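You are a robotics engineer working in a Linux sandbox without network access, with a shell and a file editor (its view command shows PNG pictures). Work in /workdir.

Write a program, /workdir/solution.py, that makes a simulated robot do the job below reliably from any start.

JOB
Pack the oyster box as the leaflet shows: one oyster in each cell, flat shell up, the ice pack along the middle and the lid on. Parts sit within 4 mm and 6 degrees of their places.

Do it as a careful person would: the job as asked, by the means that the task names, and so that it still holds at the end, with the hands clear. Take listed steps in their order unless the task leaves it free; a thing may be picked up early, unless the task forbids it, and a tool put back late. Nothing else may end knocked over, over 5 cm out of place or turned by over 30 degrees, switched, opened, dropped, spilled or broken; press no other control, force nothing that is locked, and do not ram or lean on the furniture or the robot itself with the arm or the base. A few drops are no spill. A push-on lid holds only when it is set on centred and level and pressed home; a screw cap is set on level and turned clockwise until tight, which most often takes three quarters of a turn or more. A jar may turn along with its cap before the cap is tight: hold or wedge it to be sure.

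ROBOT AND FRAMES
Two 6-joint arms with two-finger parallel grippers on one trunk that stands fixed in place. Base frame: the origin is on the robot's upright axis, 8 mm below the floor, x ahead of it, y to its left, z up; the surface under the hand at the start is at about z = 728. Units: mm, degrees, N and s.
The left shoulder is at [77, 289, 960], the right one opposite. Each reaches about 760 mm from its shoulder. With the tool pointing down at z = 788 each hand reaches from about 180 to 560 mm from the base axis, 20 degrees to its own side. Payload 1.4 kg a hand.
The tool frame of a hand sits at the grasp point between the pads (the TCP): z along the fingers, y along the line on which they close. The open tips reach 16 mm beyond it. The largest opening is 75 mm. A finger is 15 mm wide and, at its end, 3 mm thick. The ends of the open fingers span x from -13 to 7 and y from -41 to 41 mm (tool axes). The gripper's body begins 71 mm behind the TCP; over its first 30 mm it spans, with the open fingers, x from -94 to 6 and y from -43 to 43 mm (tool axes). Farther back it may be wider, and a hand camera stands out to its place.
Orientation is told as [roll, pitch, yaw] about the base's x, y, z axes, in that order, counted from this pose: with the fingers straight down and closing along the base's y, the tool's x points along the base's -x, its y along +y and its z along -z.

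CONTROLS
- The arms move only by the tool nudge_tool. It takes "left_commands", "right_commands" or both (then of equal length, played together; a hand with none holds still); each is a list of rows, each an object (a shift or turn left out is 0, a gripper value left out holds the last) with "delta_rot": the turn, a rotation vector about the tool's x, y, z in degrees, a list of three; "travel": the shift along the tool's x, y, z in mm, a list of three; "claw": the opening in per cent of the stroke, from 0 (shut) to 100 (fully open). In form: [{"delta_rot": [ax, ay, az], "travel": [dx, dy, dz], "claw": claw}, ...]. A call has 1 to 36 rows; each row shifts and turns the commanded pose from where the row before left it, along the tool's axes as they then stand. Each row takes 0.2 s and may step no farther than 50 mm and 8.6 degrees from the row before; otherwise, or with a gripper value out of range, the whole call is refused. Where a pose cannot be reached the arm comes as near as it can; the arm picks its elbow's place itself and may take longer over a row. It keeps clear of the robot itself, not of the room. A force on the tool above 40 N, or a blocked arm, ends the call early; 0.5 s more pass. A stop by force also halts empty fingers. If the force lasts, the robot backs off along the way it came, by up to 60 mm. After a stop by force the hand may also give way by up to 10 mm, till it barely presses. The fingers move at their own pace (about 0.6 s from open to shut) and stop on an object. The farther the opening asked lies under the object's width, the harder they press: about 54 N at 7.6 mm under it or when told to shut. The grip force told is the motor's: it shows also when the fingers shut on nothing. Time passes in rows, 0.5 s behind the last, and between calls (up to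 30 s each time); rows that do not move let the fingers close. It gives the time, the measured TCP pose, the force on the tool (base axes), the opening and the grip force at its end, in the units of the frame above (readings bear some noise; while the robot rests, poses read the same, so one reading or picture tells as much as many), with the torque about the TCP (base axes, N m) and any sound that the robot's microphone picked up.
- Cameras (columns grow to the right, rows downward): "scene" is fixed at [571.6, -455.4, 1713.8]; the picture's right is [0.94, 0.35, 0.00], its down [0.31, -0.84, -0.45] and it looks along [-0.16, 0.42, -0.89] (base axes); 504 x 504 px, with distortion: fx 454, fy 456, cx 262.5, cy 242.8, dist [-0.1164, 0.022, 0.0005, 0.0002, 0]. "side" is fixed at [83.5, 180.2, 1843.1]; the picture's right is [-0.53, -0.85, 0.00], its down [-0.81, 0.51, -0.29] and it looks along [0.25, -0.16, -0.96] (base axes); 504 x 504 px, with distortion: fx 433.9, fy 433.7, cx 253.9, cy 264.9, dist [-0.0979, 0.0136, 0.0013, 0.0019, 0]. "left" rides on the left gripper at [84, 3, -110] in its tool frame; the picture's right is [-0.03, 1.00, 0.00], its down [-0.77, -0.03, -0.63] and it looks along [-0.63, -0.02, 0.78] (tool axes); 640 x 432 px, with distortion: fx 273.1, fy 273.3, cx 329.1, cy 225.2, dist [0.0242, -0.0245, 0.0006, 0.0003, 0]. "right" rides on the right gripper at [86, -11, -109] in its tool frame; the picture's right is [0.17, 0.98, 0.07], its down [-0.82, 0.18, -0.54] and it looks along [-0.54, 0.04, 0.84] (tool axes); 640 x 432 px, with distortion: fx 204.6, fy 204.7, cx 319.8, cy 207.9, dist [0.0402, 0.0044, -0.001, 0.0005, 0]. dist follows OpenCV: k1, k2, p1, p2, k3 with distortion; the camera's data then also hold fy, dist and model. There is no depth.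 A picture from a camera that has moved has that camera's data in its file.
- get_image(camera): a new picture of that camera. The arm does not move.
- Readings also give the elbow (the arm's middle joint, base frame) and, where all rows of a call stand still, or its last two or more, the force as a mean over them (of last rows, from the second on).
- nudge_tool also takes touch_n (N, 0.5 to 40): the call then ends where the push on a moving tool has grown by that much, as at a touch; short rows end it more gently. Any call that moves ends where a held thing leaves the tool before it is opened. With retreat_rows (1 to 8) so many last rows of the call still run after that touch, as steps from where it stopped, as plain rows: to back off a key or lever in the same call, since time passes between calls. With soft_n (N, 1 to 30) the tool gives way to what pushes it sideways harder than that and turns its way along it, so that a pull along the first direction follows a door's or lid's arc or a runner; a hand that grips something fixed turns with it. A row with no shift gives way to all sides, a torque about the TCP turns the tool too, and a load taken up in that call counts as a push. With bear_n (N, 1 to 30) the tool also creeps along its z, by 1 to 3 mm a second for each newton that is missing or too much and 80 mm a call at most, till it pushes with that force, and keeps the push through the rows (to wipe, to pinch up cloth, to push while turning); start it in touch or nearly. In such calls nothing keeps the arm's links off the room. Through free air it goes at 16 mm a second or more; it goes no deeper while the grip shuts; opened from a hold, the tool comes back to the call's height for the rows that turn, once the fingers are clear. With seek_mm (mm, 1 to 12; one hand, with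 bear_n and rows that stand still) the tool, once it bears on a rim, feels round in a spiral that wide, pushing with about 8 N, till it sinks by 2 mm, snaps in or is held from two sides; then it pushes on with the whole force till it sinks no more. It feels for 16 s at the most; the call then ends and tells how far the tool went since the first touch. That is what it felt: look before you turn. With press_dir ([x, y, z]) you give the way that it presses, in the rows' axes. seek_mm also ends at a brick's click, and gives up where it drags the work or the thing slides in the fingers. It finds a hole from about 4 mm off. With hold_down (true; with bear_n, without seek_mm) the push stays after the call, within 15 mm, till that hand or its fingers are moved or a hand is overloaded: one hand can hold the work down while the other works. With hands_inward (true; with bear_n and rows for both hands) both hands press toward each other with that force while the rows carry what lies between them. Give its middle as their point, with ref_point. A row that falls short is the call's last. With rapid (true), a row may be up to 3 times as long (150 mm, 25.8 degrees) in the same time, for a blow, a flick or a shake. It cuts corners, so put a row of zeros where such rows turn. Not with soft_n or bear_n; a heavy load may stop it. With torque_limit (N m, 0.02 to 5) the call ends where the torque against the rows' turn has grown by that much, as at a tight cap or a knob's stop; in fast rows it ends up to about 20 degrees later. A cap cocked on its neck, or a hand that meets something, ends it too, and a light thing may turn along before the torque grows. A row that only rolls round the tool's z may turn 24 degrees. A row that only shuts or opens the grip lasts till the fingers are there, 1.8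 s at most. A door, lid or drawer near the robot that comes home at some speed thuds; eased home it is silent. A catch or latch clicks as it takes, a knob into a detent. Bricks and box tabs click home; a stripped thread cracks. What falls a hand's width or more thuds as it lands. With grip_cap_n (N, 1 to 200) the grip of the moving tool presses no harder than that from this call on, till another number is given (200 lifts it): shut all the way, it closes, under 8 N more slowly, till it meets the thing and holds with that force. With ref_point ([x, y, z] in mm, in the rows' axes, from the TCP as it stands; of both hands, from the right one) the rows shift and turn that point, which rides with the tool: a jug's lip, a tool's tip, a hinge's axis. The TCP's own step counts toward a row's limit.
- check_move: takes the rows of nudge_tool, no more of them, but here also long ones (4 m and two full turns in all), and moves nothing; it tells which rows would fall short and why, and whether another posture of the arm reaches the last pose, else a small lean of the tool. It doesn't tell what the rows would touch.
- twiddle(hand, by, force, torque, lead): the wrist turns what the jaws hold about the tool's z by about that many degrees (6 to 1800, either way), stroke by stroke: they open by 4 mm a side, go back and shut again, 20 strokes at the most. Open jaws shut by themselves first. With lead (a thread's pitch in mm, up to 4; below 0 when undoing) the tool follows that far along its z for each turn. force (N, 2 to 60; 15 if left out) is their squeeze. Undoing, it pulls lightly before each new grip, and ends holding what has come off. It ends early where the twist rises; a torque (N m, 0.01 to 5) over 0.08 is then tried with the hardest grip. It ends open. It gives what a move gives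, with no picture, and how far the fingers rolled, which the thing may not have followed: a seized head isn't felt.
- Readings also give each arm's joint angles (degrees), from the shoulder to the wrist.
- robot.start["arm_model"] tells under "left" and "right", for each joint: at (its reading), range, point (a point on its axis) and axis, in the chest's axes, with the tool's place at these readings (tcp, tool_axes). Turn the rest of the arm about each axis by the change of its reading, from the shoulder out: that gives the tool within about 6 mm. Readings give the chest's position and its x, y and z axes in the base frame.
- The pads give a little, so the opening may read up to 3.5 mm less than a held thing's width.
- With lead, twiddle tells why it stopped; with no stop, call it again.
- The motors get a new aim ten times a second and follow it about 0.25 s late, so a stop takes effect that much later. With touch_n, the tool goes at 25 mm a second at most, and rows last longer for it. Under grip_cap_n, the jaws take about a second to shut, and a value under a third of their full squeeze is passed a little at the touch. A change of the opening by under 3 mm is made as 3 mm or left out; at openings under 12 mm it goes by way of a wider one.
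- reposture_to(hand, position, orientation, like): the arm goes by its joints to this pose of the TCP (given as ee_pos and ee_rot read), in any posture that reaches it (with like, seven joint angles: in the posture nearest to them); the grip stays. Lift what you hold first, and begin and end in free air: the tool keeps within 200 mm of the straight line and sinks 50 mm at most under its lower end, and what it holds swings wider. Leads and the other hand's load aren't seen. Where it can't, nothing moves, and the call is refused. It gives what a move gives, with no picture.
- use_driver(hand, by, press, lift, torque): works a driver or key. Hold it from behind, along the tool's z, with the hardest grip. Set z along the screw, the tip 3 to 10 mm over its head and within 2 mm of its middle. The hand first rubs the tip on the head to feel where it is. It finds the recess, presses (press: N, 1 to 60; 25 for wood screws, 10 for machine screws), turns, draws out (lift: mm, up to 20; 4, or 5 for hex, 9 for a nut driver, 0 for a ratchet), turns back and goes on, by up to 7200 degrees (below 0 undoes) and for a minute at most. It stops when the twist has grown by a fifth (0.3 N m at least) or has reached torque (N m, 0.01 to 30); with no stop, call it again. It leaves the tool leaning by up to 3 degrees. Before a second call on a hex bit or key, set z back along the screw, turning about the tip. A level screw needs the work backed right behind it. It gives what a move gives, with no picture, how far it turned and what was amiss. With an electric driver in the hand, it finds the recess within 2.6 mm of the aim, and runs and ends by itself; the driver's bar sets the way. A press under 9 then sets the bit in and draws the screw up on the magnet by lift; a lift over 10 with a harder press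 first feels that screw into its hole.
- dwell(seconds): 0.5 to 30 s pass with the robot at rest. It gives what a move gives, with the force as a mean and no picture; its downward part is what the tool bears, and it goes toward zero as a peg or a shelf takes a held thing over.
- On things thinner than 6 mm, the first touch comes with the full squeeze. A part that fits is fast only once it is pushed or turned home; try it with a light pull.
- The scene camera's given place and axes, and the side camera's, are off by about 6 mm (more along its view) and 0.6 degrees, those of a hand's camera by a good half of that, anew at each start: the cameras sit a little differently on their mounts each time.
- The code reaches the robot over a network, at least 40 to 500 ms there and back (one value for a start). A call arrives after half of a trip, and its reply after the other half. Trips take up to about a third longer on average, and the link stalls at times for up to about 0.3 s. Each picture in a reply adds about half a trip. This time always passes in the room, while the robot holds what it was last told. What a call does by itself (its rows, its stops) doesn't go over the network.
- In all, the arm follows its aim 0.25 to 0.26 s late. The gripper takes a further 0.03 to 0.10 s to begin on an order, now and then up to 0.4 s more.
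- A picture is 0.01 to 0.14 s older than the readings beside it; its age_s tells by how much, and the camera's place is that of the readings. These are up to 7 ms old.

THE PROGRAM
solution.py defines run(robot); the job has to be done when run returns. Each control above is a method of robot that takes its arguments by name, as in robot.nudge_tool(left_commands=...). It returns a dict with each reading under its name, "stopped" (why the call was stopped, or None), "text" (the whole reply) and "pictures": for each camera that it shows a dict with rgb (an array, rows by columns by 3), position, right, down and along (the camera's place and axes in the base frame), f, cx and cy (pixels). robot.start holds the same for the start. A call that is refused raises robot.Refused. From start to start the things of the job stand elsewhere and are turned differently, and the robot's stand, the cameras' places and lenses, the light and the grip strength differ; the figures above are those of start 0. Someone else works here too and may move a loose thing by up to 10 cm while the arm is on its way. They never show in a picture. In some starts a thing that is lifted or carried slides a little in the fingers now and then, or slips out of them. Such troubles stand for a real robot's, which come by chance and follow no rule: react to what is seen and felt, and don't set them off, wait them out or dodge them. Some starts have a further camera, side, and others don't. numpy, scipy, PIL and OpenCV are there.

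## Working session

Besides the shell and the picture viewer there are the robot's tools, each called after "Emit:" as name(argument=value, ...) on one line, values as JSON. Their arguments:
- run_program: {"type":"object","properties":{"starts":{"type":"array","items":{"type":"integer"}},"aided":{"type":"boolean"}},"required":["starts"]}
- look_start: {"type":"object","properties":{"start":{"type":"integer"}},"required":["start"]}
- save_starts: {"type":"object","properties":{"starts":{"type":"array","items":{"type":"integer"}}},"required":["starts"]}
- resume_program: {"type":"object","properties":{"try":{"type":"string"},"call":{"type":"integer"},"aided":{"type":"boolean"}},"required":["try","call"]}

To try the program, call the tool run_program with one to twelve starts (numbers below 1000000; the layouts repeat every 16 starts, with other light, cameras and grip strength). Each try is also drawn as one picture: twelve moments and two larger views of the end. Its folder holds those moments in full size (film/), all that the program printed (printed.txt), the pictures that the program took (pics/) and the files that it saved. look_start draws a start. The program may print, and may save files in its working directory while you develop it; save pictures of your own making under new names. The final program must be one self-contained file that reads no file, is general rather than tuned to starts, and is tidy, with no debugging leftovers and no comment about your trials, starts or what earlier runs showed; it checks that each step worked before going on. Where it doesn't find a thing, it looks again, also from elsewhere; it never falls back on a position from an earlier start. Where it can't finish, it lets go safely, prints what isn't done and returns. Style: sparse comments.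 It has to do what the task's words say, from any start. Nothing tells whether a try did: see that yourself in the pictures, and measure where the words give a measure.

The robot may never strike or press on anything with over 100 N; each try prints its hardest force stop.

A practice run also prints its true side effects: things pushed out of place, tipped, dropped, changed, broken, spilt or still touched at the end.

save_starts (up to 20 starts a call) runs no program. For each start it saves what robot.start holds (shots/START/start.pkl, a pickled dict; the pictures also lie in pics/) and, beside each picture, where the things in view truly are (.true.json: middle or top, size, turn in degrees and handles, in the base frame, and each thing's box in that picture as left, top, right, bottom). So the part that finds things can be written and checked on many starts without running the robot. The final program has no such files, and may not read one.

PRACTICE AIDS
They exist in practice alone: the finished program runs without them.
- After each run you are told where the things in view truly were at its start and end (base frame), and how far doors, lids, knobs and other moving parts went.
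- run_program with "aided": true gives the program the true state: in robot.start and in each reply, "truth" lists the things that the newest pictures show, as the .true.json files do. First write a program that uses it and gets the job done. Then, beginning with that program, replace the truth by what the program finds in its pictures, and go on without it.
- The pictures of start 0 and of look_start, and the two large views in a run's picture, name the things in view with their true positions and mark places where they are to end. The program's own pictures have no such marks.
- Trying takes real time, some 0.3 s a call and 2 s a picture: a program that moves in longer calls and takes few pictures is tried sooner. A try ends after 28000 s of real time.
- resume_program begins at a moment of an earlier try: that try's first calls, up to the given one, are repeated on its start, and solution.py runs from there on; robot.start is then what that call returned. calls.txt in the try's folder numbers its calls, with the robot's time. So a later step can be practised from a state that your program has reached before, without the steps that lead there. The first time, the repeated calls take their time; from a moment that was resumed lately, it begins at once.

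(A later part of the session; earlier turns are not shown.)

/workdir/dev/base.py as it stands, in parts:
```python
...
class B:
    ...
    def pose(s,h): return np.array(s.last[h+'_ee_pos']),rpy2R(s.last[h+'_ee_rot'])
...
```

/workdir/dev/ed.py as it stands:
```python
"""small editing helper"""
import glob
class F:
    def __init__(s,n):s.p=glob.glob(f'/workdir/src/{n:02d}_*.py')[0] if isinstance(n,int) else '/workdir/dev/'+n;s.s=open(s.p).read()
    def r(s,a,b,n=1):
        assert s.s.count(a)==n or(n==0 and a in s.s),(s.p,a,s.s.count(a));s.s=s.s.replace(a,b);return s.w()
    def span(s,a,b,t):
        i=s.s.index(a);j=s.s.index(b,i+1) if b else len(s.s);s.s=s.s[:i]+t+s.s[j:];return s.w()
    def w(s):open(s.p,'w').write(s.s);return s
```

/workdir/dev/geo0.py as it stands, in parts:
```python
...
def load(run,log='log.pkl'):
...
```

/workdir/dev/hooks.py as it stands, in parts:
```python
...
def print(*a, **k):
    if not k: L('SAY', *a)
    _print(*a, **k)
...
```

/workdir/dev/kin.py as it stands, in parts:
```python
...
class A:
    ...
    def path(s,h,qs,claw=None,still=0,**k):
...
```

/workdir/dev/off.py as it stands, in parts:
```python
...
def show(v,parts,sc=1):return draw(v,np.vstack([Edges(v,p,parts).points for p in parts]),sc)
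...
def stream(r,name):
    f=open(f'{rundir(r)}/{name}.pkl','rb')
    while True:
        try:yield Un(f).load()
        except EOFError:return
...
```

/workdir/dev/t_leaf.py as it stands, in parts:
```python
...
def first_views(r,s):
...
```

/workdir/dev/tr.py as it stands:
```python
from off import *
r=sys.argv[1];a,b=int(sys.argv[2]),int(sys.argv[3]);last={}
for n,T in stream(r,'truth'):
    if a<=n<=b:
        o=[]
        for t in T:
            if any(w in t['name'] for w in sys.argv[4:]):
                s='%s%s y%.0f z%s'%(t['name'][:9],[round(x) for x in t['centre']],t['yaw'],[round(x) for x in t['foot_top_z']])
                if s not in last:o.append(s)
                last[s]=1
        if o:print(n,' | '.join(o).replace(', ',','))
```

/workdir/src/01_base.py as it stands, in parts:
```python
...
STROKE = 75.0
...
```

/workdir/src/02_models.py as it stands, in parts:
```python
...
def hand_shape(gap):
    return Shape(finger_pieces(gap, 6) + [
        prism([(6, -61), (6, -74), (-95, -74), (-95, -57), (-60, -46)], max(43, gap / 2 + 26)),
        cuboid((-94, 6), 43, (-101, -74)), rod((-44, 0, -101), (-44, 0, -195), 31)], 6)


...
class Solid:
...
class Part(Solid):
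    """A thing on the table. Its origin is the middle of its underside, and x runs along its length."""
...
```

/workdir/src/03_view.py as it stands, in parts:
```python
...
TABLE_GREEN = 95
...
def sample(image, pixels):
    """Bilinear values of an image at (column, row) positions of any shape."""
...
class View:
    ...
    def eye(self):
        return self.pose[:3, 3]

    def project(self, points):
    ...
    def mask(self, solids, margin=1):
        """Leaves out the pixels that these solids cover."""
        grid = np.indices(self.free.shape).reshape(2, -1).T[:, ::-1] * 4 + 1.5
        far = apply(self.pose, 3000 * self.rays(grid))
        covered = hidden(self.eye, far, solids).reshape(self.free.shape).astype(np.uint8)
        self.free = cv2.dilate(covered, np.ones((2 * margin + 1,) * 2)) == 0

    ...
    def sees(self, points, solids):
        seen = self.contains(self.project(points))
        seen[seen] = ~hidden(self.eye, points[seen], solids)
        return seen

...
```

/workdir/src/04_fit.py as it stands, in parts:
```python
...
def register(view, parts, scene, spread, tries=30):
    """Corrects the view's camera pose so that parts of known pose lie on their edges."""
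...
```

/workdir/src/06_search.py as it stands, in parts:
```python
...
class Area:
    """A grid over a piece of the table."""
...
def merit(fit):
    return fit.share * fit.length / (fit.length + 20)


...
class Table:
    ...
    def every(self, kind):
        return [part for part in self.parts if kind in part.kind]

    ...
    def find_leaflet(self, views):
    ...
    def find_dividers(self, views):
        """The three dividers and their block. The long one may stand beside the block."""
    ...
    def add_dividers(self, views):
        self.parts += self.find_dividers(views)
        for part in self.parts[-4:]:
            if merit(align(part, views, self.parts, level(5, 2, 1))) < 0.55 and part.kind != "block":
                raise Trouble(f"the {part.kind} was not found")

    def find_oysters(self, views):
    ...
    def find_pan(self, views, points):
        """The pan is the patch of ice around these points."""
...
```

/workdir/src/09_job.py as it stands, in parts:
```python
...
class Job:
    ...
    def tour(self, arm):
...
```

```bash
cd /workdir/dev; export OMP_NUM_THREADS=1 OPENBLAS_NUM_THREADS=1; cat > t_wb.py <<'E'
import pickle,numpy as np
np.set_printoptions(precision=2,suppress=True,linewidth=200)
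D=pickle.load(open('/tmp/wb.pkl','rb'))
def top(q,k,r,c):
    def f(p):
        p=p[p.max(1)<c];b=p/[r,1,1];m=b.min(1)-k*b.max(1);return np.median(p[m>=np.percentile(m,q)],0)
    return f
for q in 97,98,99:
 for k in .3,.5:
  for r in 1,1.07:
    f=top(q,k,r,250);R={k:[] for k in('oyster','ice','pack')}
    for d in D:
        w=f(d['top'])
        for n in R:c=np.log(d[n]/w);R[n].append([c[0]-c[1],c[0]-c[2]])
    print(q,k,r,*['| %s m%s s%s %s %s'%(k,np.median(R[k],0),np.std(R[k],0),np.min(R[k],0),np.max(R[k],0)) for k in ('oyster','ice')],[(d['s'],d['side'][0],d['raw']) for d,x in zip(D,R['ice']) if abs(x[0])>.07 or abs(x[1])>.12])
f=top(98,.5,1.07,250);G=[]
for d in D:
    p=d['im'][:,:50].reshape(-1,3)+1.;t=d['top'];w=f(t)
    G.append([np.median(p[p[:,2]>1.45*p[:,0],1]),np.median(p[p[:,2]/w[2]>1.55*p[:,0]/w[0],1]),np.median(t[t[:,2]/w[2]>1.5*t[:,0]/w[0],1]),np.median(t[t[:,2]/w[2]>1.3*t[:,0]/w[0],1]),w[1],d['oyster'][1],d['pack'][1],d['ice'][1]])
G=np.array(G);print(np.median(G,0));print(G[-2:])
for k in range(5):print(k,*['%s %s %s'%(np.log(G[:,m]/G[:,k]).std().round(2),(G[:,m]/G[:,k]).min().round(2),(G[:,m]/G[:,k]).max().round(2)) for m in(0,5,6,7)],sep=' | ')
E
python3 t_wb.py
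```

```text
97 0.3 1 | oyster m[0.06 0.26] s[0.03 0.07] [-0.02  0.08] [0.24 0.55] | ice m[ 0.   -0.01] s[0.02 0.05] [-0.08 -0.12] [0.16 0.3 ] [(49, 'l', False), (89, 'l', True), (106, 'r', True)]
97 0.3 1.07 | oyster m[0.06 0.26] s[0.03 0.06] [-0.05  0.07] [0.13 0.4 ] | ice m[ 0.   -0.01] s[0.02 0.04] [-0.09 -0.17] [0.05 0.17] [(49, 'l', False), (51, 'r', False), (89, 'l', True)]
97 0.5 1 | oyster m[0.07 0.26] s[0.03 0.06] [-0.02  0.13] [0.22 0.59] | ice m[ 0. -0.] s[0.02 0.05] [-0.06 -0.12] [0.14 0.34] [(49, 'l', False), (51, 'r', False), (106, 'r', True)]
97 0.5 1.07 | oyster m[0.06 0.25] s[0.03 0.06] [-0.06  0.08] [0.17 0.53] | ice m[ 0.   -0.01] s[0.02 0.04] [-0.11 -0.18] [0.09 0.28] [(49, 'l', False), (51, 'r', False), (88, 'l', False), (106, 'r', True)]
98 0.3 1 | oyster m[0.07 0.25] s[0.03 0.06] [-0.01  0.11] [0.21 0.54] | ice m[ 0.01 -0.  ] s[0.02 0.04] [-0.06 -0.1 ] [0.13 0.29] [(106, 'r', True)]
98 0.3 1.07 | oyster m[0.07 0.25] s[0.03 0.06] [-0.05  0.08] [0.13 0.4 ] | ice m[ 0.   -0.01] s[0.02 0.03] [-0.1  -0.18] [0.05 0.15] [(51, 'r', False), (57, 'l', False), (106, 'r', True)]
98 0.5 1 | oyster m[0.07 0.26] s[0.03 0.06] [-0.02  0.13] [0.2  0.57] | ice m[ 0.01 -0.  ] s[0.02 0.04] [-0.06 -0.13] [0.12 0.32] [(51, 'r', False), (106, 'r', True)]
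98 0.5 1.07 | oyster m[0.07 0.25] s[0.03 0.06] [-0.07  0.07] [0.16 0.51] | ice m[ 0.01 -0.  ] s[0.02 0.04] [-0.11 -0.19] [0.08 0.26] [(51, 'r', False), (88, 'l', False), (106, 'r', True)]
99 0.3 1 | oyster m[0.07 0.26] s[0.03 0.06] [-0.01  0.15] [0.19 0.54] | ice m[0.01 0.  ] s[0.02 0.03] [-0.06 -0.09] [0.11 0.29] [(106, 'r', True)]
99 0.3 1.07 | oyster m[0.07 0.26] s[0.03 0.06] [-0.07  0.06] [0.13 0.45] | ice m[ 0.01 -0.  ] s[0.02 0.03] [-0.11 -0.2 ] [0.05 0.2 ] [(51, 'r', False), (106, 'r', True)]
99 0.5 1 | oyster m[0.07 0.26] s[0.03 0.06] [-0.03  0.12] [0.19 0.56] | ice m[0.01 0.  ] s[0.02 0.04] [-0.07 -0.14] [0.11 0.3 ] [(51, 'r', False), (106, 'r', True)]
99 0.5 1.07 | oyster m[0.07 0.26] s[0.03 0.06] [-0.07  0.06] [0.14 0.5 ] | ice m[ 0.01 -0.  ] s[0.02 0.04] [-0.11 -0.2 ] [0.06 0.25] [(51, 'r', False), (88, 'l', False), (106, 'r', True)]
[ 84.    84.5   87.    86.5  188.75 114.5  162.   169.  ]
[[115.  114.  126.  125.  228.  147.  226.  222. ]
 [ 95.   95.   94.  118.  163.  125.  202.  193.5]]
0 | 0.0 1.0 1.0 | 0.1 1.12 1.81 | 0.11 1.51 2.58 | 0.13 1.47 2.77
1 | 0.01 0.97 1.02 | 0.1 1.12 1.81 | 0.11 1.48 2.58 | 0.13 1.47 2.77
2 | 0.03 0.88 1.03 | 0.1 1.09 1.76 | 0.11 1.47 2.51 | 0.13 1.45 2.6
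3 | 0.03 0.81 1.03 | 0.1 1.06 1.76 | 0.11 1.47 2.51 | 0.13 1.45 2.56
4 | 0.12 0.34 0.6 | 0.13 0.5 0.85 | 0.13 0.66 1.24 | 0.08 0.75 1.19
```

```bash
cd /workdir/dev; export OMP_NUM_THREADS=1 OPENBLAS_NUM_THREADS=1; cat > t_wb.py <<'E'
import pickle,numpy as np
np.set_printoptions(precision=2,suppress=True,linewidth=200)
D=pickle.load(open('/tmp/wb.pkl','rb'))
def top(q,k,r,c,n):
    def f(p):
        w=np.array([r,1,1])
        for _ in range(n):
            b=p/w;m=(b.min(1)-k*b.max(1))*(p.max(1)<c);w=np.median(p[m>=np.percentile(m,q)],0)
        return w
    return f
for q in 98,99:
 for k in .15,.3:
  for r,n,c in (1,1,250),(1,2,250),(1,3,250),(1.04,1,250),(1,1,256),(1,1,300):
    f=top(q,k,r,c,n);R={k:[] for k in('oyster','ice','pack')}
    for d in D:
        w=f(d['top'])
        for m in R:x=np.log(d[m]/w);R[m].append([x[0]-x[1],x[0]-x[2]])
    print(q,k,r,n,c,*['| %s s%s %s %s'%(k,np.std(R[k],0),np.min(R[k],0),np.max(R[k],0)) for k in ('oyster','ice')],[(d['s'],d['side'][0],d['raw']) for d,x in zip(D,R['ice']) if abs(x[0])>.07 or abs(x[1])>.12])
print(D[-1]['ice'],D[-1]['oyster'])
E
python3 t_wb.py
```

```text
98 0.15 1 1 250 | oyster s[0.03 0.06] [-0.03  0.06] [0.16 0.39] | ice s[0.02 0.03] [-0.08 -0.14] [0.08 0.12] [(49, 'l', False), (89, 'l', True), (106, 'r', True)]
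98 0.15 1 2 250 | oyster s[0.03 0.06] [-0.03  0.05] [0.13 0.39] | ice s[0.02 0.03] [-0.09 -0.15] [0.05 0.12] [(49, 'l', False), (51, 'l', False), (57, 'l', False), (89, 'l', True)]
98 0.15 1 3 250 | oyster s[0.03 0.06] [-0.05  0.05] [0.13 0.39] | ice s[0.02 0.04] [-0.1  -0.17] [0.05 0.12] [(49, 'l', False), (51, 'l', False), (57, 'l', False), (89, 'l', True)]
98 0.15 1.04 1 250 | oyster s[0.03 0.06] [-0.03  0.06] [0.13 0.39] | ice s[0.02 0.03] [-0.08 -0.14] [0.05 0.1 ] [(51, 'r', False), (57, 'l', False), (89, 'l', True)]
98 0.15 1 1 256 | oyster s[0.03 0.06] [-0.03  0.06] [0.13 0.39] | ice s[0.02 0.03] [-0.08 -0.14] [0.06 0.12] [(49, 'l', False), (89, 'l', True)]
98 0.15 1 1 300 | oyster s[0.03 0.06] [-0.03  0.06] [0.18 0.39] | ice s[0.02 0.03] [-0.08 -0.14] [0.1  0.12] [(49, 'l', False), (89, 'l', True), (106, 'r', True)]
98 0.3 1 1 250 | oyster s[0.03 0.06] [-0.01  0.11] [0.22 0.55] | ice s[0.02 0.04] [-0.06 -0.1 ] [0.14 0.3 ] [(106, 'r', True)]
98 0.3 1 2 250 | oyster s[0.03 0.06] [-0.03  0.05] [0.15 0.51] | ice s[0.02 0.04] [-0.08 -0.14] [0.07 0.26] [(57, 'l', False), (89, 'l', True), (106, 'r', True)]
98 0.3 1 3 250 | oyster s[0.03 0.06] [-0.03  0.05] [0.13 0.43] | ice s[0.02 0.04] [-0.09 -0.15] [0.05 0.18] [(51, 'l', False), (57, 'l', False), (89, 'l', True), (106, 'r', True)]
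98 0.3 1.04 1 250 | oyster s[0.03 0.06] [-0.03  0.09] [0.14 0.45] | ice s[0.02 0.04] [-0.08 -0.15] [0.06 0.2 ] [(51, 'r', False), (106, 'r', True)]
98 0.3 1 1 256 | oyster s[0.03 0.05] [-0.01  0.11] [0.13 0.39] | ice s[0.02 0.02] [-0.06 -0.1 ] [0.05 0.11] []
98 0.3 1 1 300 | oyster s[0.03 0.05] [-0.01  0.11] [0.18 0.39] | ice s[0.02 0.03] [-0.06 -0.1 ] [0.1  0.11] [(106, 'r', True)]
99 0.15 1 1 250 | oyster s[0.03 0.05] [-0.03  0.07] [0.23 0.43] | ice s[0.02 0.03] [-0.08 -0.13] [0.15 0.18] [(89, 'l', True), (106, 'r', True)]
99 0.15 1 2 250 | oyster s[0.03 0.05] [-0.03  0.05] [0.14 0.4 ] | ice s[0.02 0.02] [-0.08 -0.14] [0.05 0.05] [(89, 'l', True)]
99 0.15 1 3 250 | oyster s[0.03 0.05] [-0.03  0.05] [0.14 0.4 ] | ice s[0.02 0.03] [-0.08 -0.14] [0.05 0.05] [(51, 'l', False), (89, 'l', True)]
99 0.15 1.04 1 250 | oyster s[0.03 0.05] [-0.03  0.07] [0.13 0.4 ] | ice s[0.02 0.03] [-0.08 -0.15] [0.05 0.05] [(51, 'r', False), (89, 'l', True)]
99 0.15 1 1 256 | oyster s[0.03 0.05] [-0.03  0.07] [0.16 0.4 ] | ice s[0.02 0.02] [-0.08 -0.13] [0.08 0.08] [(89, 'l', True), (106, 'r', True)]
99 0.15 1 1 300 | oyster s[0.03 0.05] [-0.03  0.07] [0.21 0.4 ] | ice s[0.02 0.03] [-0.08 -0.13] [0.13 0.13] [(89, 'l', True), (106, 'r', True)]
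99 0.3 1 1 250 | oyster s[0.03 0.06] [-0.01  0.15] [0.19 0.54] | ice s[0.02 0.03] [-0.06 -0.09] [0.11 0.28] [(106, 'r', True)]
99 0.3 1 2 250 | oyster s[0.03 0.05] [0.01 0.13] [0.14 0.5 ] | ice s[0.01 0.03] [-0.04 -0.07] [0.06 0.25] [(106, 'r', True)]
99 0.3 1 3 250 | oyster s[0.03 0.06] [-0.03  0.05] [0.14 0.48] | ice s[0.02 0.03] [-0.08 -0.14] [0.05 0.23] [(89, 'l', True), (106, 'r', True)]
99 0.3 1.04 1 250 | oyster s[0.03 0.06] [-0.06  0.08] [0.13 0.47] | ice s[0.02 0.03] [-0.1  -0.18] [0.05 0.22] [(51, 'r', False), (106, 'r', True)]
99 0.3 1 1 256 | oyster s[0.03 0.05] [-0.01  0.15] [0.16 0.4 ] | ice s[0.02 0.02] [-0.06 -0.09] [0.08 0.08] [(106, 'r', True)]
99 0.3 1 1 300 | oyster s[0.03 0.05] [-0.01  0.15] [0.21 0.4 ] | ice s[0.02 0.02] [-0.06 -0.09] [0.13 0.13] [(106, 'r', True)]
[234.5 193.5 169. ] [164. 125.  92.]
```

```bash
cd /workdir/dev; export OMP_NUM_THREADS=1 OPENBLAS_NUM_THREADS=1; python3 - <<'E'
from ed import F
F(5).span('def trim_camera','def matched_rays','''def colour_gains(views):
    """The gains that make the ice white and give the blue table its usual brightness."""
    points = Area((150, -450), (650, 650), 8).points(ROUGH_HEIGHT)
    pixels = np.vstack([sample(view.rgb, view.project(points))[view.sees(points, [])] for view in views]) + 1.0
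    whiteness = (pixels.min(1) - 0.3 * pixels.max(1)) * (pixels.max(1) < 256)
    white = np.median(pixels[whiteness >= np.percentile(whiteness, 98)], 0)
    pixels /= white
    return np.diag((TABLE_GREEN - 5) / np.median(pixels[pixels[:, 2] > 1.5 * pixels[:, 0], 1]) / white)


def trim_camera(arm, views):
    """Finds where the camera really sits, from the outline of the open fingers, and evens out its colours."""
    lens = arm.lens
    lens.rgb, lens.pose = np.median([view.rgb for view in views], 0), arm.stated_mount
    register(lens, [Part("fingers", 1.0, np.eye(4))], [], (2.3, 2.3, 4.4, 0.15, 0.15, 0.2), 80)
    lens.mask([Solid(hand_shape(STROKE), np.eye(4))], 3)
    for view in views:
        view.free = lens.free
    arm.mount, arm.gains = lens.pose, colour_gains(views)
    for view in views:
        view.rgb = cv2.transform(view.rgb, arm.gains)


''')
F(6).r('''    def colours(self, views''','''    def points(self, height):
        return np.c_[self.grid.reshape(-1, 2), np.full(self.grid.size // 2, height)]

    def colours(self, views''').r('''        points = np.c_[self.grid.reshape(-1, 2), np.full(self.grid.size // 2, height)]
''','''        points = self.points(height)
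''').r('''WORK_AREA = (0, -520), (950, 800)
''','''WORK_AREA, ROUGH_HEIGHT = ((0, -520), (950, 800)), 720.0
''').r('= 720.0, 1.0, []','= ROUGH_HEIGHT, 1.0, []')
F(9).r('''    def tour(self, arm):
        views = []
''','''    def tour(self, arm):
        views, arm.gains = [], np.eye(3)
''')
E
cat > /tmp/a.py <<'E'
import sys;sys.path.insert(0,'/workdir/dev')
from t_leaf import *
table,V=first_views('044_start106',106)
print([np.diag(v.arm.gains) for v in V[::12]])
add=table.add
def a(p,f):print(p.kind,p.pose[:2,3].round(),'%.2f'%merit(f));add(p,f)
table.add=a
table.find_leaflet(V);print([p.pose[:3,3].round() for p in table.find_dividers(V)]);table.find_oysters(V);table.add_dividers(V);table.find_pan(V,np.array([p.middle for p in table.every('oyster')]))
ims=[show(V[k],table.parts,0.8) for k in(0,12,15,16,18,23)]
cv2.imwrite('/workdir/v/a.png',np.vstack([np.hstack(ims[:3]),np.hstack(ims[3:])]))
E
python3 /tmp/a.py; python3 tr.py 046_start127 0 600 leaflet; for s in 118 124; do grep -B12 -A3 "SAY" ../runs/046_start$s/out.txt | cut -c1-150; done
```

```text
[array([0.73, 0.71, 0.74]), array([0.64, 0.74, 0.84])]
leaflet [836.  43.] 0.83
[array([625., 290., 731.]), array([657., 283., 731.]), array([690., 277., 731.]), array([657., 283., 723.])]
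oyster [ 416. -187.] 0.94
oyster [ 355. -337.] 0.94
oyster [ 307. -143.] 0.94
oyster [ 408. -261.] 0.94
oyster [ 273. -315.] 0.93
oyster [ 309. -219.] 0.93
5 leaflet[605,198,838] y-77 z[713,962]
445 leaflet[603,209,838] y-77 z[713,962]
494 t1326  MISFIT 0.33 oyster [ 0.3 -1.3 -0.2  0.  -0.  -1.5]
494 t1326  GRIP left oyster [346. 185. 716.] x-7 p-5 r-4 to [342. 183. 715.]
496 t1335   align#218 oyster 1.84 100 [-0.2  0.6 -0.1 -0.  -0.   0.2]
497 t1339   steer [-0.6 1.4 51.5|-0.2 0.1 -0.2] -> [-0.3 -0.7 1.1|-0.6 0.2 0.1]
498 t1339   align#219 oyster 1.82 100 [-0.   0.5 -0.2 -0.   0.   0.2]
499 t1343   steer [1.0 -0.4 35.4|-0.6 0.1 0.0] -> [-2.3 0.8 9.8|0.5 0.7 0.3]
500 t1345   steer [-2.3 0.8 9.8|0.5 0.7 0.3] -> [-2.0 1.0 9.8|0.6 0.6 0.3]
501 t1347   steer [-2.0 1.0 9.8|0.6 0.6 0.3] -> [-2.1 0.6 9.6|0.4 0.6 0.2]
502 t1349   steer [-2.1 0.6 9.6|0.4 0.6 0.2] -> [-1.5 1.0 9.4|0.5 0.5 0.2]
503 t1351   steer [-1.5 1.0 9.4|0.5 0.5 0.2] -> [-1.4 1.1 9.2|0.4 0.5 0.2]
504 t1353   steer [-1.4 1.1 9.2|0.4 0.5 0.2] -> [-1.4 1.5 9.3|0.5 0.5 0.3]
505 t1355   steer [-1.4 1.5 9.3|0.5 0.5 0.3] -> [-1.3 1.5 9.0|0.4 0.4 0.3]
506 t1356 SAY Trying again: the left hand came down on something.
506 t1356 ck
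506 t1356  RECOVER oyster
507 t1360   steer [-0.0 0.0 -66.6|0.0 0.0 0.0] -> [0.6 0.3 -6.5|-0.1 -0.6 -0.1]
--
518 t1412  MISFIT 0.33 oyster [ 0.3 -1.3 -0.2  0.  -0.  -1.5]
518 t1412  GRIP left oyster [347. 186. 716.] x-7 p-5 r-4 to [343. 184. 715.]
521 t1457   align#222 oyster 1.82 100 [ 0.9 -0.4 -0.2 -0.  -0.   0.6]
522 t1460   steer [1.4 2.9 48.0|-0.1 -0.1 -0.4] -> [1.9 0.2 -1.8|-0.0 -0.1 -0.1]
523 t1460   align#223 oyster 1.78 100 [ 0.3  0.2 -0.1 -0.   0.  -0.7]
524 t1464   steer [3.5 0.5 32.7|-0.1 -0.2 0.5] -> [4.7 1.3 26.4|1.5 -1.1 -0.3]
525 t1467   steer [4.7 1.3 26.4|1.5 -1.1 -0.3] -> [4.9 1.6 26.3|1.4 -1.1 -0.2]
526 t1469   steer [4.9 1.6 26.3|1.4 -1.1 -0.2] -> [5.1 1.2 26.2|1.3 -1.3 0.6]
527 t1472   steer [5.1 1.2 26.2|1.3 -1.3 0.6] -> [5.3 1.4 26.0|1.5 -1.5 0.5]
528 t1474   steer [5.3 1.4 26.0|1.5 -1.5 0.5] -> [5.5 1.7 25.7|1.5 -1.5 0.5]
529 t1477   steer [5.5 1.7 25.7|1.5 -1.5 0.5] -> [5.7 1.7 25.5|1.4 -1.6 0.5]
530 t1479   steer [5.7 1.7 25.5|1.4 -1.6 0.5] -> [6.0 1.8 25.4|1.4 -1.8 0.5]
531 t1480 SAY Trying again: the left hand came down on something.
531 t1480 ck
531 t1480  RECOVER oyster
532 t1484   steer [0.0 0.0 -49.9|0.0 0.0 0.0] -> [-1.5 1.2 -3.3|-0.4 -0.9 -0.0]
171 t493   align#50 short divider 0.97 166 [ 0.  0. -0. -0. -0. -0.]
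172 t496   steer [1.4 3.7 1.9|0.2 1.2 -0.3] -> [-0.4 2.0 -1.2|0.3 0.4 0.0]
173 t498   steer [-0.4 2.0 -1.2|0.3 0.4 0.0] -> [-0.7 0.4 -0.7|-0.2 0.5 0.2]
174 t506    traced [8.0 -0.5 6.2|0.1 -1.7 0.3]
174 t506   wiggled [8.0 -0.5 6.2|0.1 -1.7 0.3]
176 t506   align#51 box 0.89 976 [-2.5 -8.4 -0.9  0.4 -0.3 -0.1]
176 t506   align#52 box 0.89 978 [ 0.1  0.1 -0.1  0.1 -0.   0. ]
176 t506   align#53 short divider 0.97 129 [-0.5 -0.1  0.3 -0.1  0.6  0.1]
176 t506   align#54 short divider 0.97 130 [-0.1 -0.   0.1 -0.   0.1 -0. ]
177 t511    traced [5.8 -0.1 26.8|0.2 -1.6 0.4]
177 t511   wiggled [5.8 -0.1 26.8|0.2 -1.6 0.4]
177 t511   height 24.8
177 t511 SAY Trying again: the short divider caught on something.
177 t511 ck
177 t511  RECOVER short divider
178 t515   steer [0.0 0.0 -49.5|0.0 0.0 0.0] -> [-0.5 -0.4 -1.2|0.1 0.4 -0.2]
--
193 t560   align#64 box 0.96 957 [-1.  -4.6 -0.6  0.2 -0.3  0.6]
193 t560   align#65 short divider 0.98 168 [-0.2  0.1 -0.6 -0.1 -0.1 -0.1]
193 t560   align#66 short divider 0.98 168 [ 0.  0. -0. -0. -0. -0.]
194 t562   steer [1.3 3.7 1.3|0.1 1.1 -0.3] -> [-0.9 0.7 -0.7|0.1 0.3 0.0]
195 t570    traced [6.8 -0.3 5.4|0.3 -1.8 0.4]
195 t570   wiggled [6.8 -0.3 5.4|0.3 -1.8 0.4]
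197 t570   align#67 box 0.96 944 [-2.5 -7.  -0.6  0.2 -0.2 -0.2]
197 t570   align#68 short divider 0.98 141 [-0.3 -0.  -0.3  0.   0.3  0.2]
197 t570   align#69 short divider 0.97 141 [-0. -0. -0.  0.  0.  0.]
198 t576    traced [5.8 1.4 25.9|0.4 -1.8 0.7]
198 t576   wiggled [5.8 1.4 25.9|0.4 -1.8 0.7]
198 t576   height 23.9
198 t576 SAY Trying again: the short divider caught on something.
198 t576 ck
198 t576  RECOVER short divider
199 t580   steer [0.0 0.0 -50.1|0.0 0.0 0.0] -> [-2.7 -0.5 -1.4|-0.1 0.2 -0.2]
```

View /workdir/v/a.png

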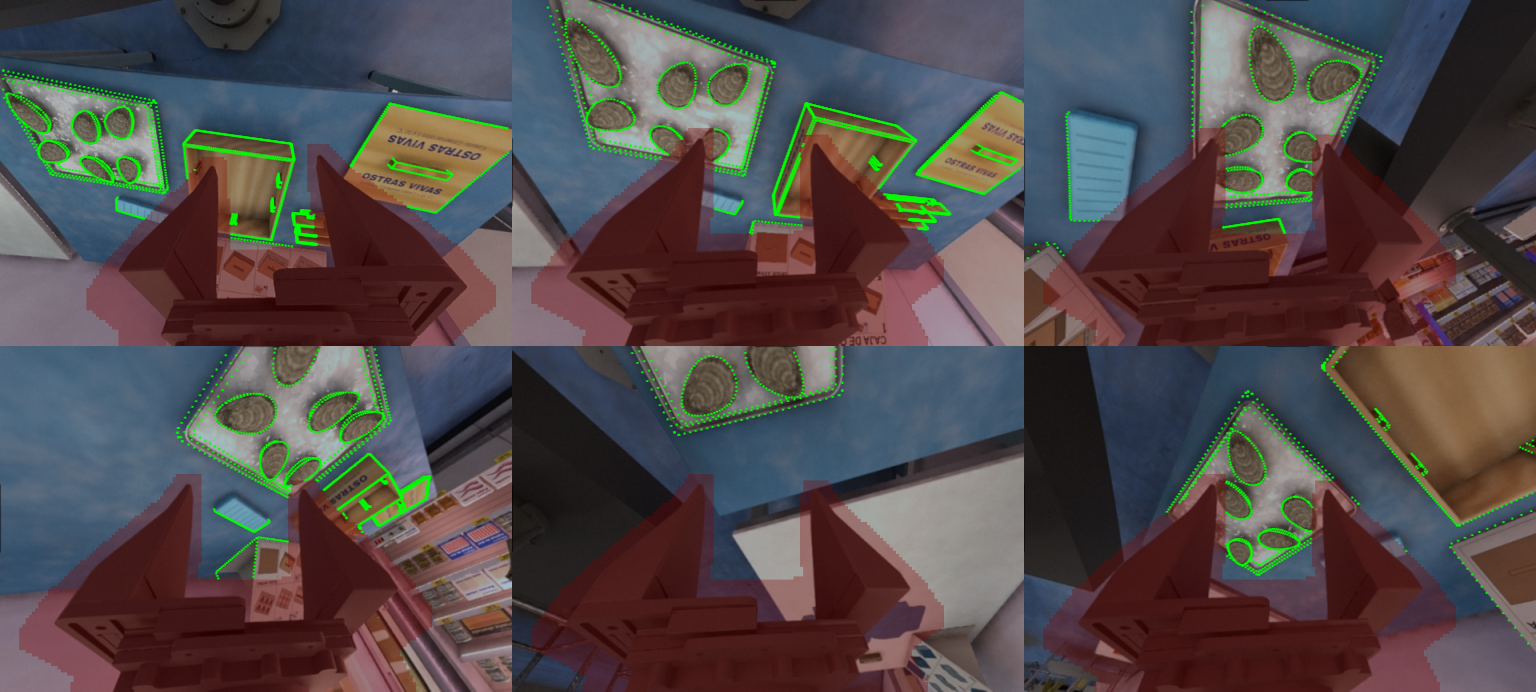

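```bash
cd /workdir/dev; grep -n -E "GRIP|PUT|SAY|TEXT" ../runs/046_start127/out.txt | cut -c1-130 | tail -22; grep -A26 "GRIP.*ice pack" ../runs/046_start127/out.txt | cut -c1-130 | head -60; python3 tr.py 046_start127 300 460 "ice pack"
```

```text
132:185 t560 SAY Trying again: the oyster is not where it was.
142:193 t590  GRIP left oyster [270. -15. 724.] x-8 p-15 r0 to [334. 193. 719.]
148:200 t636  PUT oyster
196:225 t687  GRIP left oyster [290. -82. 724.] x-8 p0 r4 to [411. 212. 718.]
202:232 t704  PUT oyster
236:248 t741  GRIP left oyster [395. -47. 724.] x-8 p-5 r4 to [390. 307. 719.]
246:259 t764  PUT oyster
284:279 t808  GRIP left oyster [371.  45. 724.] x-8 p-10 r0 to [315. 290. 718.]
291:287 t827  PUT oyster
330:307 t874  GRIP right oyster [ 413. -162.  724.] x-8 p-15 r4 to [259. 176. 718.]
339:318 t902  PUT oyster
395:345 t963  GRIP right oyster [ 319. -149.  724.] x-8 p0 r0 to [260.   0. 724.]
401:352 t1010  PUT oyster
429:366 t1040  GRIP left oyster [261.  -1. 724.] x-8 p0 r-4 to [236. 272. 719.]
436:375 t1069  PUT oyster
477:393 t1108  GRIP right ice pack [ 631. -111.  713.] x21 p-35 r8 to [323. 241. 756.]
487:405 t1169  PUT ice pack
495:411 t1188   PUT ice pack
518:428 t1226  GRIP right ice pack [ 631. -110.  714.] x21 p-35 r8 to [325. 243. 756.]
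531:442 t1280  PUT ice pack
576:476 t1367  GRIP left lid [209. 512. 713.] x0 p0 r0 to [324. 241. 771.]
582:483 t1385  PUT lid
393 t1108  GRIP right ice pack [ 631. -111.  713.] x21 p-35 r8 to [323. 241. 756.]
396 t1152   align#180 ice pack 0.98 87 [ 1.  -0.4  0.   0.  -0.  -0. ]
397 t1155   steer [-2.4 2.6 19.4|-0.3 0.4 -0.3] -> [-0.8 -0.2 -0.5|-0.1 0.3 0.0]
398 t1155   align#181 ice pack 0.99 181 [-0.8  0.2  0.3  0.   0.  -0.2]
399 t1158   steer [-0.4 -3.1 21.3|-0.1 0.3 0.2] -> [1.8 0.1 5.0|1.2 -0.1 -0.1]
400 t1160   steer [1.8 0.1 5.0|1.2 -0.1 -0.1] -> [1.3 -0.6 3.5|1.1 0.2 0.0]
401 t1161   steer [1.3 -0.6 3.5|1.1 0.2 0.0] -> [-1.2 -0.6 2.4|-0.1 0.5 0.1]
402 t1163   steer [-1.2 -0.6 2.4|-0.1 0.5 0.1] -> [-0.7 -0.4 2.7|-0.1 0.3 -0.0]
403 t1165   steer [-0.7 -0.4 2.7|-0.1 0.3 -0.0] -> [-0.0 -0.2 3.0|0.1 0.2 -0.0]
405 t1169  steer [-0.0 0.3 -29.9|0.0 0.2 0.0] -> [3.9 -0.7 3.9|-0.1 -0.9 -0.4]
405 t1169  PUT ice pack
411 t1188   align#182 box 0.93 931 [ 0.   1.  -0.9  0.6  0.1  0.1]
411 t1188   align#183 ice pack 0.96 168 [ 0.8  1.5  0.7  4.5 -0.5  0. ]
411 t1188   align#184 ice pack 0.77 172 [ 5.7  0.  -0.   0.4 -0.  -0. ]
411 t1188   align#185 ice pack 0.96 168 [12.   0.  -0.   0.1 -0.   0. ]
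411 t1188   align#186 ice pack 0.96 168 [ 0.   0.  -0.   0.2 -0.  -0. ]
411 t1188   align#187 ice pack 0.83 168 [-3.8  0.2 -0.7 -0.1  0.7  0.2]
411 t1188   align#188 ice pack 0.80 173 [-12.6   0.1  -1.   -0.1   1.1   0.1]
411 t1188   PUT ice pack
415 t1205    align#189 ice pack 0.98 80 [ 0.3 -0.2  0.3 -1.8  0.1  0. ]
415 t1205    align#190 ice pack 0.98 80 [ 0.  -0.   0.  -0.1  0.   0. ]
416 t1208    steer [-4.4 -1.1 4.1|-1.8 0.9 0.0] -> [1.4 -0.7 4.0|0.0 -0.2 -0.0]
417 t1210    steer [1.4 -0.7 11.0|0.0 -0.2 -0.0] -> [-0.8 0.4 -0.6|0.3 0.2 -0.0]
417 t1210    height 13.4
418 t1210    align#191 ice pack 0.98 80 [ 0.  -0.   0.  -0.1  0.   0. ]
418 t1210    align#192 ice pack 0.98 80 [-0.  0.  0. -0.  0.  0.]
419 t1212    steer [-1.0 0.5 3.6|0.1 0.2 -0.1] -> [1.7 -0.0 0.8|0.0 -0.4 -0.2]
--
428 t1226  GRIP right ice pack [ 631. -110.  714.] x21 p-35 r8 to [325. 243. 756.]
430 t1259   align#196 ice pack 0.98 86 [-0.6 -0.7 -0.2 -0.  -0.  -0. ]
431 t1261   steer [1.0 1.9 21.4|-0.4 0.0 -0.3] -> [-1.5 0.5 -3.5|-1.0 0.2 0.1]
432 t1261   align#197 ice pack 0.99 181 [-0.5  0.3  0.4  0.  -0.  -0.2]
433 t1264   steer [-1.1 0.3 -3.6|-1.0 0.2 0.4] -> [-0.4 -0.0 -0.9|-0.9 -0.3 0.2]
434 t1266   steer [-0.3 -3.1 20.8|-0.9 -0.3 0.2] -> [-0.0 -1.4 1.9|-0.2 0.0 -0.3]
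435 t1268   steer [-0.0 -1.4 1.9|-0.2 0.0 -0.3] -> [0.0 -1.4 1.8|-0.2 0.0 -0.3]
436 t1269   steer [0.0 -1.4 1.8|-0.2 0.0 -0.3] -> [0.3 -1.6 1.9|-0.1 0.0 -0.2]
437 t1271   steer [0.3 -1.6 1.9|-0.1 0.0 -0.2] -> [2.8 -0.6 4.0|0.3 -0.5 -0.2]
438 t1273   steer [2.8 -0.6 4.0|0.3 -0.5 -0.2] -> [2.9 1.3 2.6|0.7 -0.3 0.2]
439 t1275   steer [2.9 1.3 2.6|0.7 -0.3 0.2] -> [2.9 1.5 3.0|0.6 -0.5 0.1]
440 t1276   steer [2.9 1.5 3.0|0.6 -0.5 0.1] -> [3.1 1.0 3.0|0.7 -0.5 0.1]
442 t1280  steer [-1.2 0.2 -31.3|0.6 -0.3 0.1] -> [2.1 2.4 1.3|0.6 -0.5 0.1]
442 t1280  PUT ice pack
448 t1301   align#198 box 0.89 815 [-1.8 -1.3  0.2 -0.1  0.1 -0.2]
448 t1301   align#199 box 0.94 810 [-0.2  0.5 -1.3  0.8 -0.1 -0.1]
448 t1301   align#200 ice pack 0.99 145 [-0.6  0.4  1.9 -0.9  0.1  0.4]
448 t1301   align#201 ice pack 0.81 145 [ 2.2 -0.1  0.3 -0.6 -0.2 -0.1]
448 t1301   align#202 ice pack 0.99 145 [11.9 -0.   0.  -0.1  0.   0. ]
448 t1301   align#203 ice pack 0.99 145 [-0.  -0.   0.  -0.1  0.   0. ]
448 t1301   align#204 ice pack 0.99 145 [-12.   -0.    0.   -0.1   0.    0. ]
448 t1301   align#205 ice pack 0.61 161 [-4.2 -0.1  0.3 -0.4 -0.1 -0. ]
449 t1305   steer [3.1 3.3 12.7|-0.5 -0.1 0.2] -> [0.6 -0.1 0.9|0.1 0.4 0.1]
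450 t1307   steer [0.6 -0.1 13.0|0.1 0.4 0.1] -> [-1.5 0.5 -0.2|0.3 0.7 0.3]
450 t1307   height 13.8
452 t1307   align#206 box 0.90 912 [ 0.5  2.   0.7 -0.1  0.6 -0. ]
452 t1307   align#207 box 0.90 912 [-0.1  0.   0.  -0.   0.  -0. ]
302 ice pack[631,-110,722] y2 z[713,730]
408 ice pack[322,244,804] y13 z[794,815]
415 ice pack[626,-113,747] y2 z[736,758]
418 ice pack[630,-109,735] y2 z[726,744]
423 ice pack[630,-109,722] y2 z[713,731]
428 ice pack[630,-109,722] y2 z[713,730]
445 ice pack[326,244,804] y13 z[796,813]
451 ice pack[321,240,779] y13 z[769,788]
456 ice pack[325,245,765] y13 z[756,773]
```

```bash
cd /workdir/dev; awk '$1>=455 && $1<=600' ../runs/046_start118/out.txt | grep -v "MISFIT 0.[0-5]" | grep -E "GRIP|RELEASE|REVIEW|MISFIT|gap|lean|SAY" | cut -c1-130
```

```text
457 t1217   REVIEW oyster [ 2.8 -0.1 -1.4]
457 t1217  MISFIT 0.73 oyster [-2.6 -1.3 -0.3  0.1 -0.2  1.2]
457 t1217  MISFIT 0.72 oyster [ 2.8 -0.1 -0.6 -0.2 -0.4 -1.4]
457 t1217  GRIP right oyster [ 282. -301.  721.] x-7 p-30 r4 to [347. 189. 715.]
469 t1257   lean [0. 0.] -1.5
481 t1282   RELEASE [ 0.4  1.2  0.5  0.1  0.8 -0.1]
482 t1285    gap 51.7 -> 48.8 F 0
483 t1287    gap 0.0 -> 46.2 F 55
484 t1288    gap 48.1 -> 48.6 F 0
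487 t1295    gap 75.0 -> 75.0 F 0
488 t1295   REVIEW oyster [-0.5  5.3 -9.3]
494 t1326   REVIEW oyster [ -1.3   4.5 -12.6]
494 t1326  MISFIT 0.73 oyster [-2.6 -1.3 -0.3  0.1 -0.2  1.2]
494 t1326  MISFIT 2.10 oyster [ -1.3   4.5   0.7  -0.3  -0.3 -12.6]
494 t1326  MISFIT 0.72 oyster [ 2.8 -0.1 -0.6 -0.2 -0.4 -1.4]
494 t1326  GRIP left oyster [346. 185. 716.] x-7 p-5 r-4 to [342. 183. 715.]
506 t1356 SAY Trying again: the left hand came down on something.
518 t1412  MISFIT 0.73 oyster [-2.6 -1.3 -0.3  0.1 -0.2  1.2]
518 t1412  MISFIT 2.04 oyster [ -1.    4.    0.4  -0.3  -0.3 -12.3]
518 t1412  MISFIT 0.72 oyster [ 2.8 -0.1 -0.6 -0.2 -0.4 -1.4]
518 t1412  GRIP left oyster [347. 186. 716.] x-7 p-5 r-4 to [343. 184. 715.]
531 t1480 SAY Trying again: the left hand came down on something.
546 t1540  MISFIT 0.73 oyster [-2.6 -1.3 -0.3  0.1 -0.2  1.2]
546 t1540  MISFIT 1.94 oyster [ -2.4   3.2   0.2  -0.3  -0.3 -11.7]
546 t1540  MISFIT 0.72 oyster [ 2.8 -0.1 -0.6 -0.2 -0.4 -1.4]
546 t1540  GRIP left oyster [348. 187. 716.] x-7 p-15 r-4 to [345. 184. 716.]
565 t1616   lean [0. 0.] 0.5
585 t1655   RELEASE [ 0.  -2.8  1.   0.3 -0.3  2. ]
586 t1657    gap 51.7 -> 51.8 F 0
589 t1663    gap 75.0 -> 74.8 F 0
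590 t1663   REVIEW oyster [-1.5 -1.5 -1.6]
590 t1663  MISFIT 0.73 oyster [-2.6 -1.3 -0.3  0.1 -0.2  1.2]
590 t1663  MISFIT 0.72 oyster [ 2.8 -0.1 -0.6 -0.2 -0.4 -1.4]
590 t1663  GRIP right ice pack [ 598. -197.  711.] x-20 p-30 r-4 to [427. 144. 753.]
```

Emit:
save_starts(starts=[1000,1001,1002,1003,1004,1005,1006,1007,1008,1009,1010,1011,1012,1013,1014,1015,1016,1017,1018,1019])

```text
shots/1000: start.pkl, pics/000_scene.true.json, pics/000_right.true.json, pics/000_left.true.json, pics/000_side.true.json
shots/1001: start.pkl, pics/000_scene.true.json, pics/000_right.true.json, pics/000_left.true.json, pics/000_side.true.json
shots/1002: start.pkl, pics/000_scene.true.json, pics/000_right.true.json, pics/000_left.true.json, pics/000_side.true.json
shots/1003: start.pkl, pics/000_scene.true.json, pics/000_right.true.json, pics/000_left.true.json, pics/000_side.true.json
shots/1004: start.pkl, pics/000_scene.true.json, pics/000_right.true.json, pics/000_left.true.json, pics/000_side.true.json
shots/1005: start.pkl, pics/000_scene.true.json, pics/000_right.true.json, pics/000_left.true.json, pics/000_side.true.json
shots/1006: start.pkl, pics/000_scene.true.json, pics/000_right.true.json, pics/000_left.true.json, pics/000_side.true.json
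shots/1007: start.pkl, pics/000_scene.true.json, pics/000_right.true.json, pics/000_left.true.json, pics/000_side.true.json
shots/1008: start.pkl, pics/000_scene.true.json, pics/000_right.true.json, pics/000_left.true.json, pics/000_side.true.json
shots/1009: start.pkl, pics/000_scene.true.json, pics/000_right.true.json, pics/000_left.true.json, pics/000_side.true.json
shots/1010: start.pkl, pics/000_scene.true.json, pics/000_right.true.json, pics/000_left.true.json, pics/000_side.true.json
shots/1011: start.pkl, pics/000_scene.true.json, pics/000_right.true.json, pics/000_left.true.json, pics/000_side.true.json
shots/1012: start.pkl, pics/000_scene.true.json, pics/000_right.true.json, pics/000_left.true.json, pics/000_side.true.json
shots/1013: start.pkl, pics/000_scene.true.json, pics/000_right.true.json, pics/000_left.true.json, pics/000_side.true.json
shots/1014: start.pkl, pics/000_scene.true.json, pics/000_right.true.json, pics/000_left.true.json, pics/000_side.true.json
shots/1015: start.pkl, pics/000_scene.true.json, pics/000_right.true.json, pics/000_left.true.json, pics/000_side.true.json
shots/1016: start.pkl, pics/000_scene.true.json, pics/000_right.true.json, pics/000_left.true.json, pics/000_side.true.json
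shots/1017: start.pkl, pics/000_scene.true.json, pics/000_right.true.json, pics/000_left.true.json, pics/000_side.true.json
shots/1018: start.pkl, pics/000_scene.true.json, pics/000_right.true.json, pics/000_left.true.json, pics/000_side.true.json
shots/1019: start.pkl, pics/000_scene.true.json, pics/000_right.true.json, pics/000_left.true.json, pics/000_side.true.json
```

```bash
cd /workdir; grep -c colour_gains src/05_calibrate.py; grep -c fit_in_hand src/09_job.py; ls shots | tail -25 | tr '\n' ' '; ls /tmp/wb.pkl /tmp/leaf106.pkl; ls runs | tail -12 | tr '\n' ' '; cd dev; python3 - <<'E'
from off import *
for n,T in stream('046_start127','truth'):
    for t in T:
        if t['name']=='leaflet':print(n,[round(x) for x in t['centre']],end=';')
E
```

```text
2
2
19 2 20 21 22 23 24 25 26 27 28 29 3 30 31 34 4 43 5 50 59 6 7 8 9 /tmp/leaf106.pkl
/tmp/wb.pkl
044_start110 044_start113 044_start99 046_start106 046_start107 046_start114 046_start115 046_start118 046_start119 046_start124 046_start127 x022_start42 5 [605, 198, 838];7 [605, 198, 838];9 [605, 198, 838];11 [605, 198, 838];13 [605, 198, 838];15 [605, 198, 838];19 [605, 198, 838];21 [605, 198, 838];23 [605, 198, 838];25 [605, 198, 838];27 [605, 198, 838];32 [605, 198, 838];34 [605, 198, 838];50 [605, 198, 838];52 [605, 198, 838];55 [605, 198, 838];57 [605, 198, 838];59 [605, 198, 838];62 [605, 198, 838];67 [605, 198, 838];69 [605, 198, 838];71 [605, 198, 838];73 [605, 198, 838];75 [605, 198, 838];77 [605, 198, 838];79 [605, 198, 838];82 [605, 198, 838];85 [605, 198, 838];87 [605, 198, 838];94 [605, 198, 838];97 [605, 198, 838];98 [605, 198, 838];102 [605, 198, 838];103 [605, 198, 838];106 [605, 198, 838];107 [605, 198, 838];111 [605, 198, 838];112 [605, 198, 838];120 [605, 198, 838];122 [605, 198, 838];128 [605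, 198, 838];130 [605, 198, 838];131 [605, 198, 838];135 [605, 198, 838];136 [605, 198, 838];139 [605, 198, 838];140 [605, 198, 838];144 [605, 198, 838];145 [605, 198, 838];153 [605, 198, 838];155 [605, 198, 838];161 [605, 198, 838];163 [605, 198, 838];164 [605, 198, 838];168 [605, 198, 838];169 [605, 198, 838];172 [605, 198, 838];173 [605, 198, 838];177 [605, 198, 838];178 [605, 198, 838];185 [605, 198, 838];187 [605, 198, 838];189 [605, 198, 838];191 [605, 198, 838];193 [605, 198, 838];195 [605, 198, 838];197 [605, 198, 838];202 [605, 198, 838];205 [605, 198, 838];210 [605, 198, 838];214 [605, 198, 838];217 [605, 198, 838];220 [605, 198, 838];225 [605, 198, 838];227 [605, 198, 838];229 [605, 198, 838];234 [605, 198, 838];237 [605, 198, 838];240 [605, 198, 838];243 [605, 198, 838];248 [605, 198, 838];250 [605, 198, 838];252 [605, 198, 838];262 [605, 198, 838];265 [605, 198, 838];269 [605, 198, 838];274 [605, 198, 838];279 [605, 198, 838];281 [605, 198, 838];283 [605, 198, 838];290 [605, 198, 838];293 [605, 198, 838];298 [605, 198, 838];302 [605, 198, 838];307 [605, 198, 838];310 [605, 198, 838];312 [605, 198, 838];321 [605, 198, 838];324 [605, 198, 838];329 [605, 198, 838];333 [605, 198, 838];337 [605, 198, 838];340 [605, 198, 838];345 [605, 198, 838];347 [605, 198, 838];349 [605, 198, 838];354 [605, 198, 838];357 [605, 198, 838];361 [605, 198, 838];366 [605, 198, 838];369 [605, 198, 838];371 [605, 198, 838];377 [605, 198, 838];380 [605, 198, 838];384 [605, 198, 838];388 [605, 198, 838];393 [605, 198, 838];396 [605, 198, 838];398 [605, 198, 838];408 [605, 198, 838];410 [605, 198, 838];411 [605, 198, 838];415 [605, 198, 838];418 [605, 198, 838];423 [605, 198, 838];428 [605, 198, 838];430 [605, 198, 838];432 [605, 198, 838];445 [603, 209, 838];447 [603, 209, 838];448 [603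, 209, 838];451 [603, 209, 838];452 [603, 209, 838];456 [603, 209, 838];457 [603, 209, 838];462 [603, 209, 838];463 [603, 209, 838];468 [603, 209, 838];469 [603, 209, 838];472 [603, 209, 838];476 [603, 209, 838];485 [603, 209, 838];487 [603, 209, 838];488 [603, 209, 838];490 [603, 209, 838];491 [603, 209, 838];501 [603, 209, 838];502 [603, 209, 838];
```

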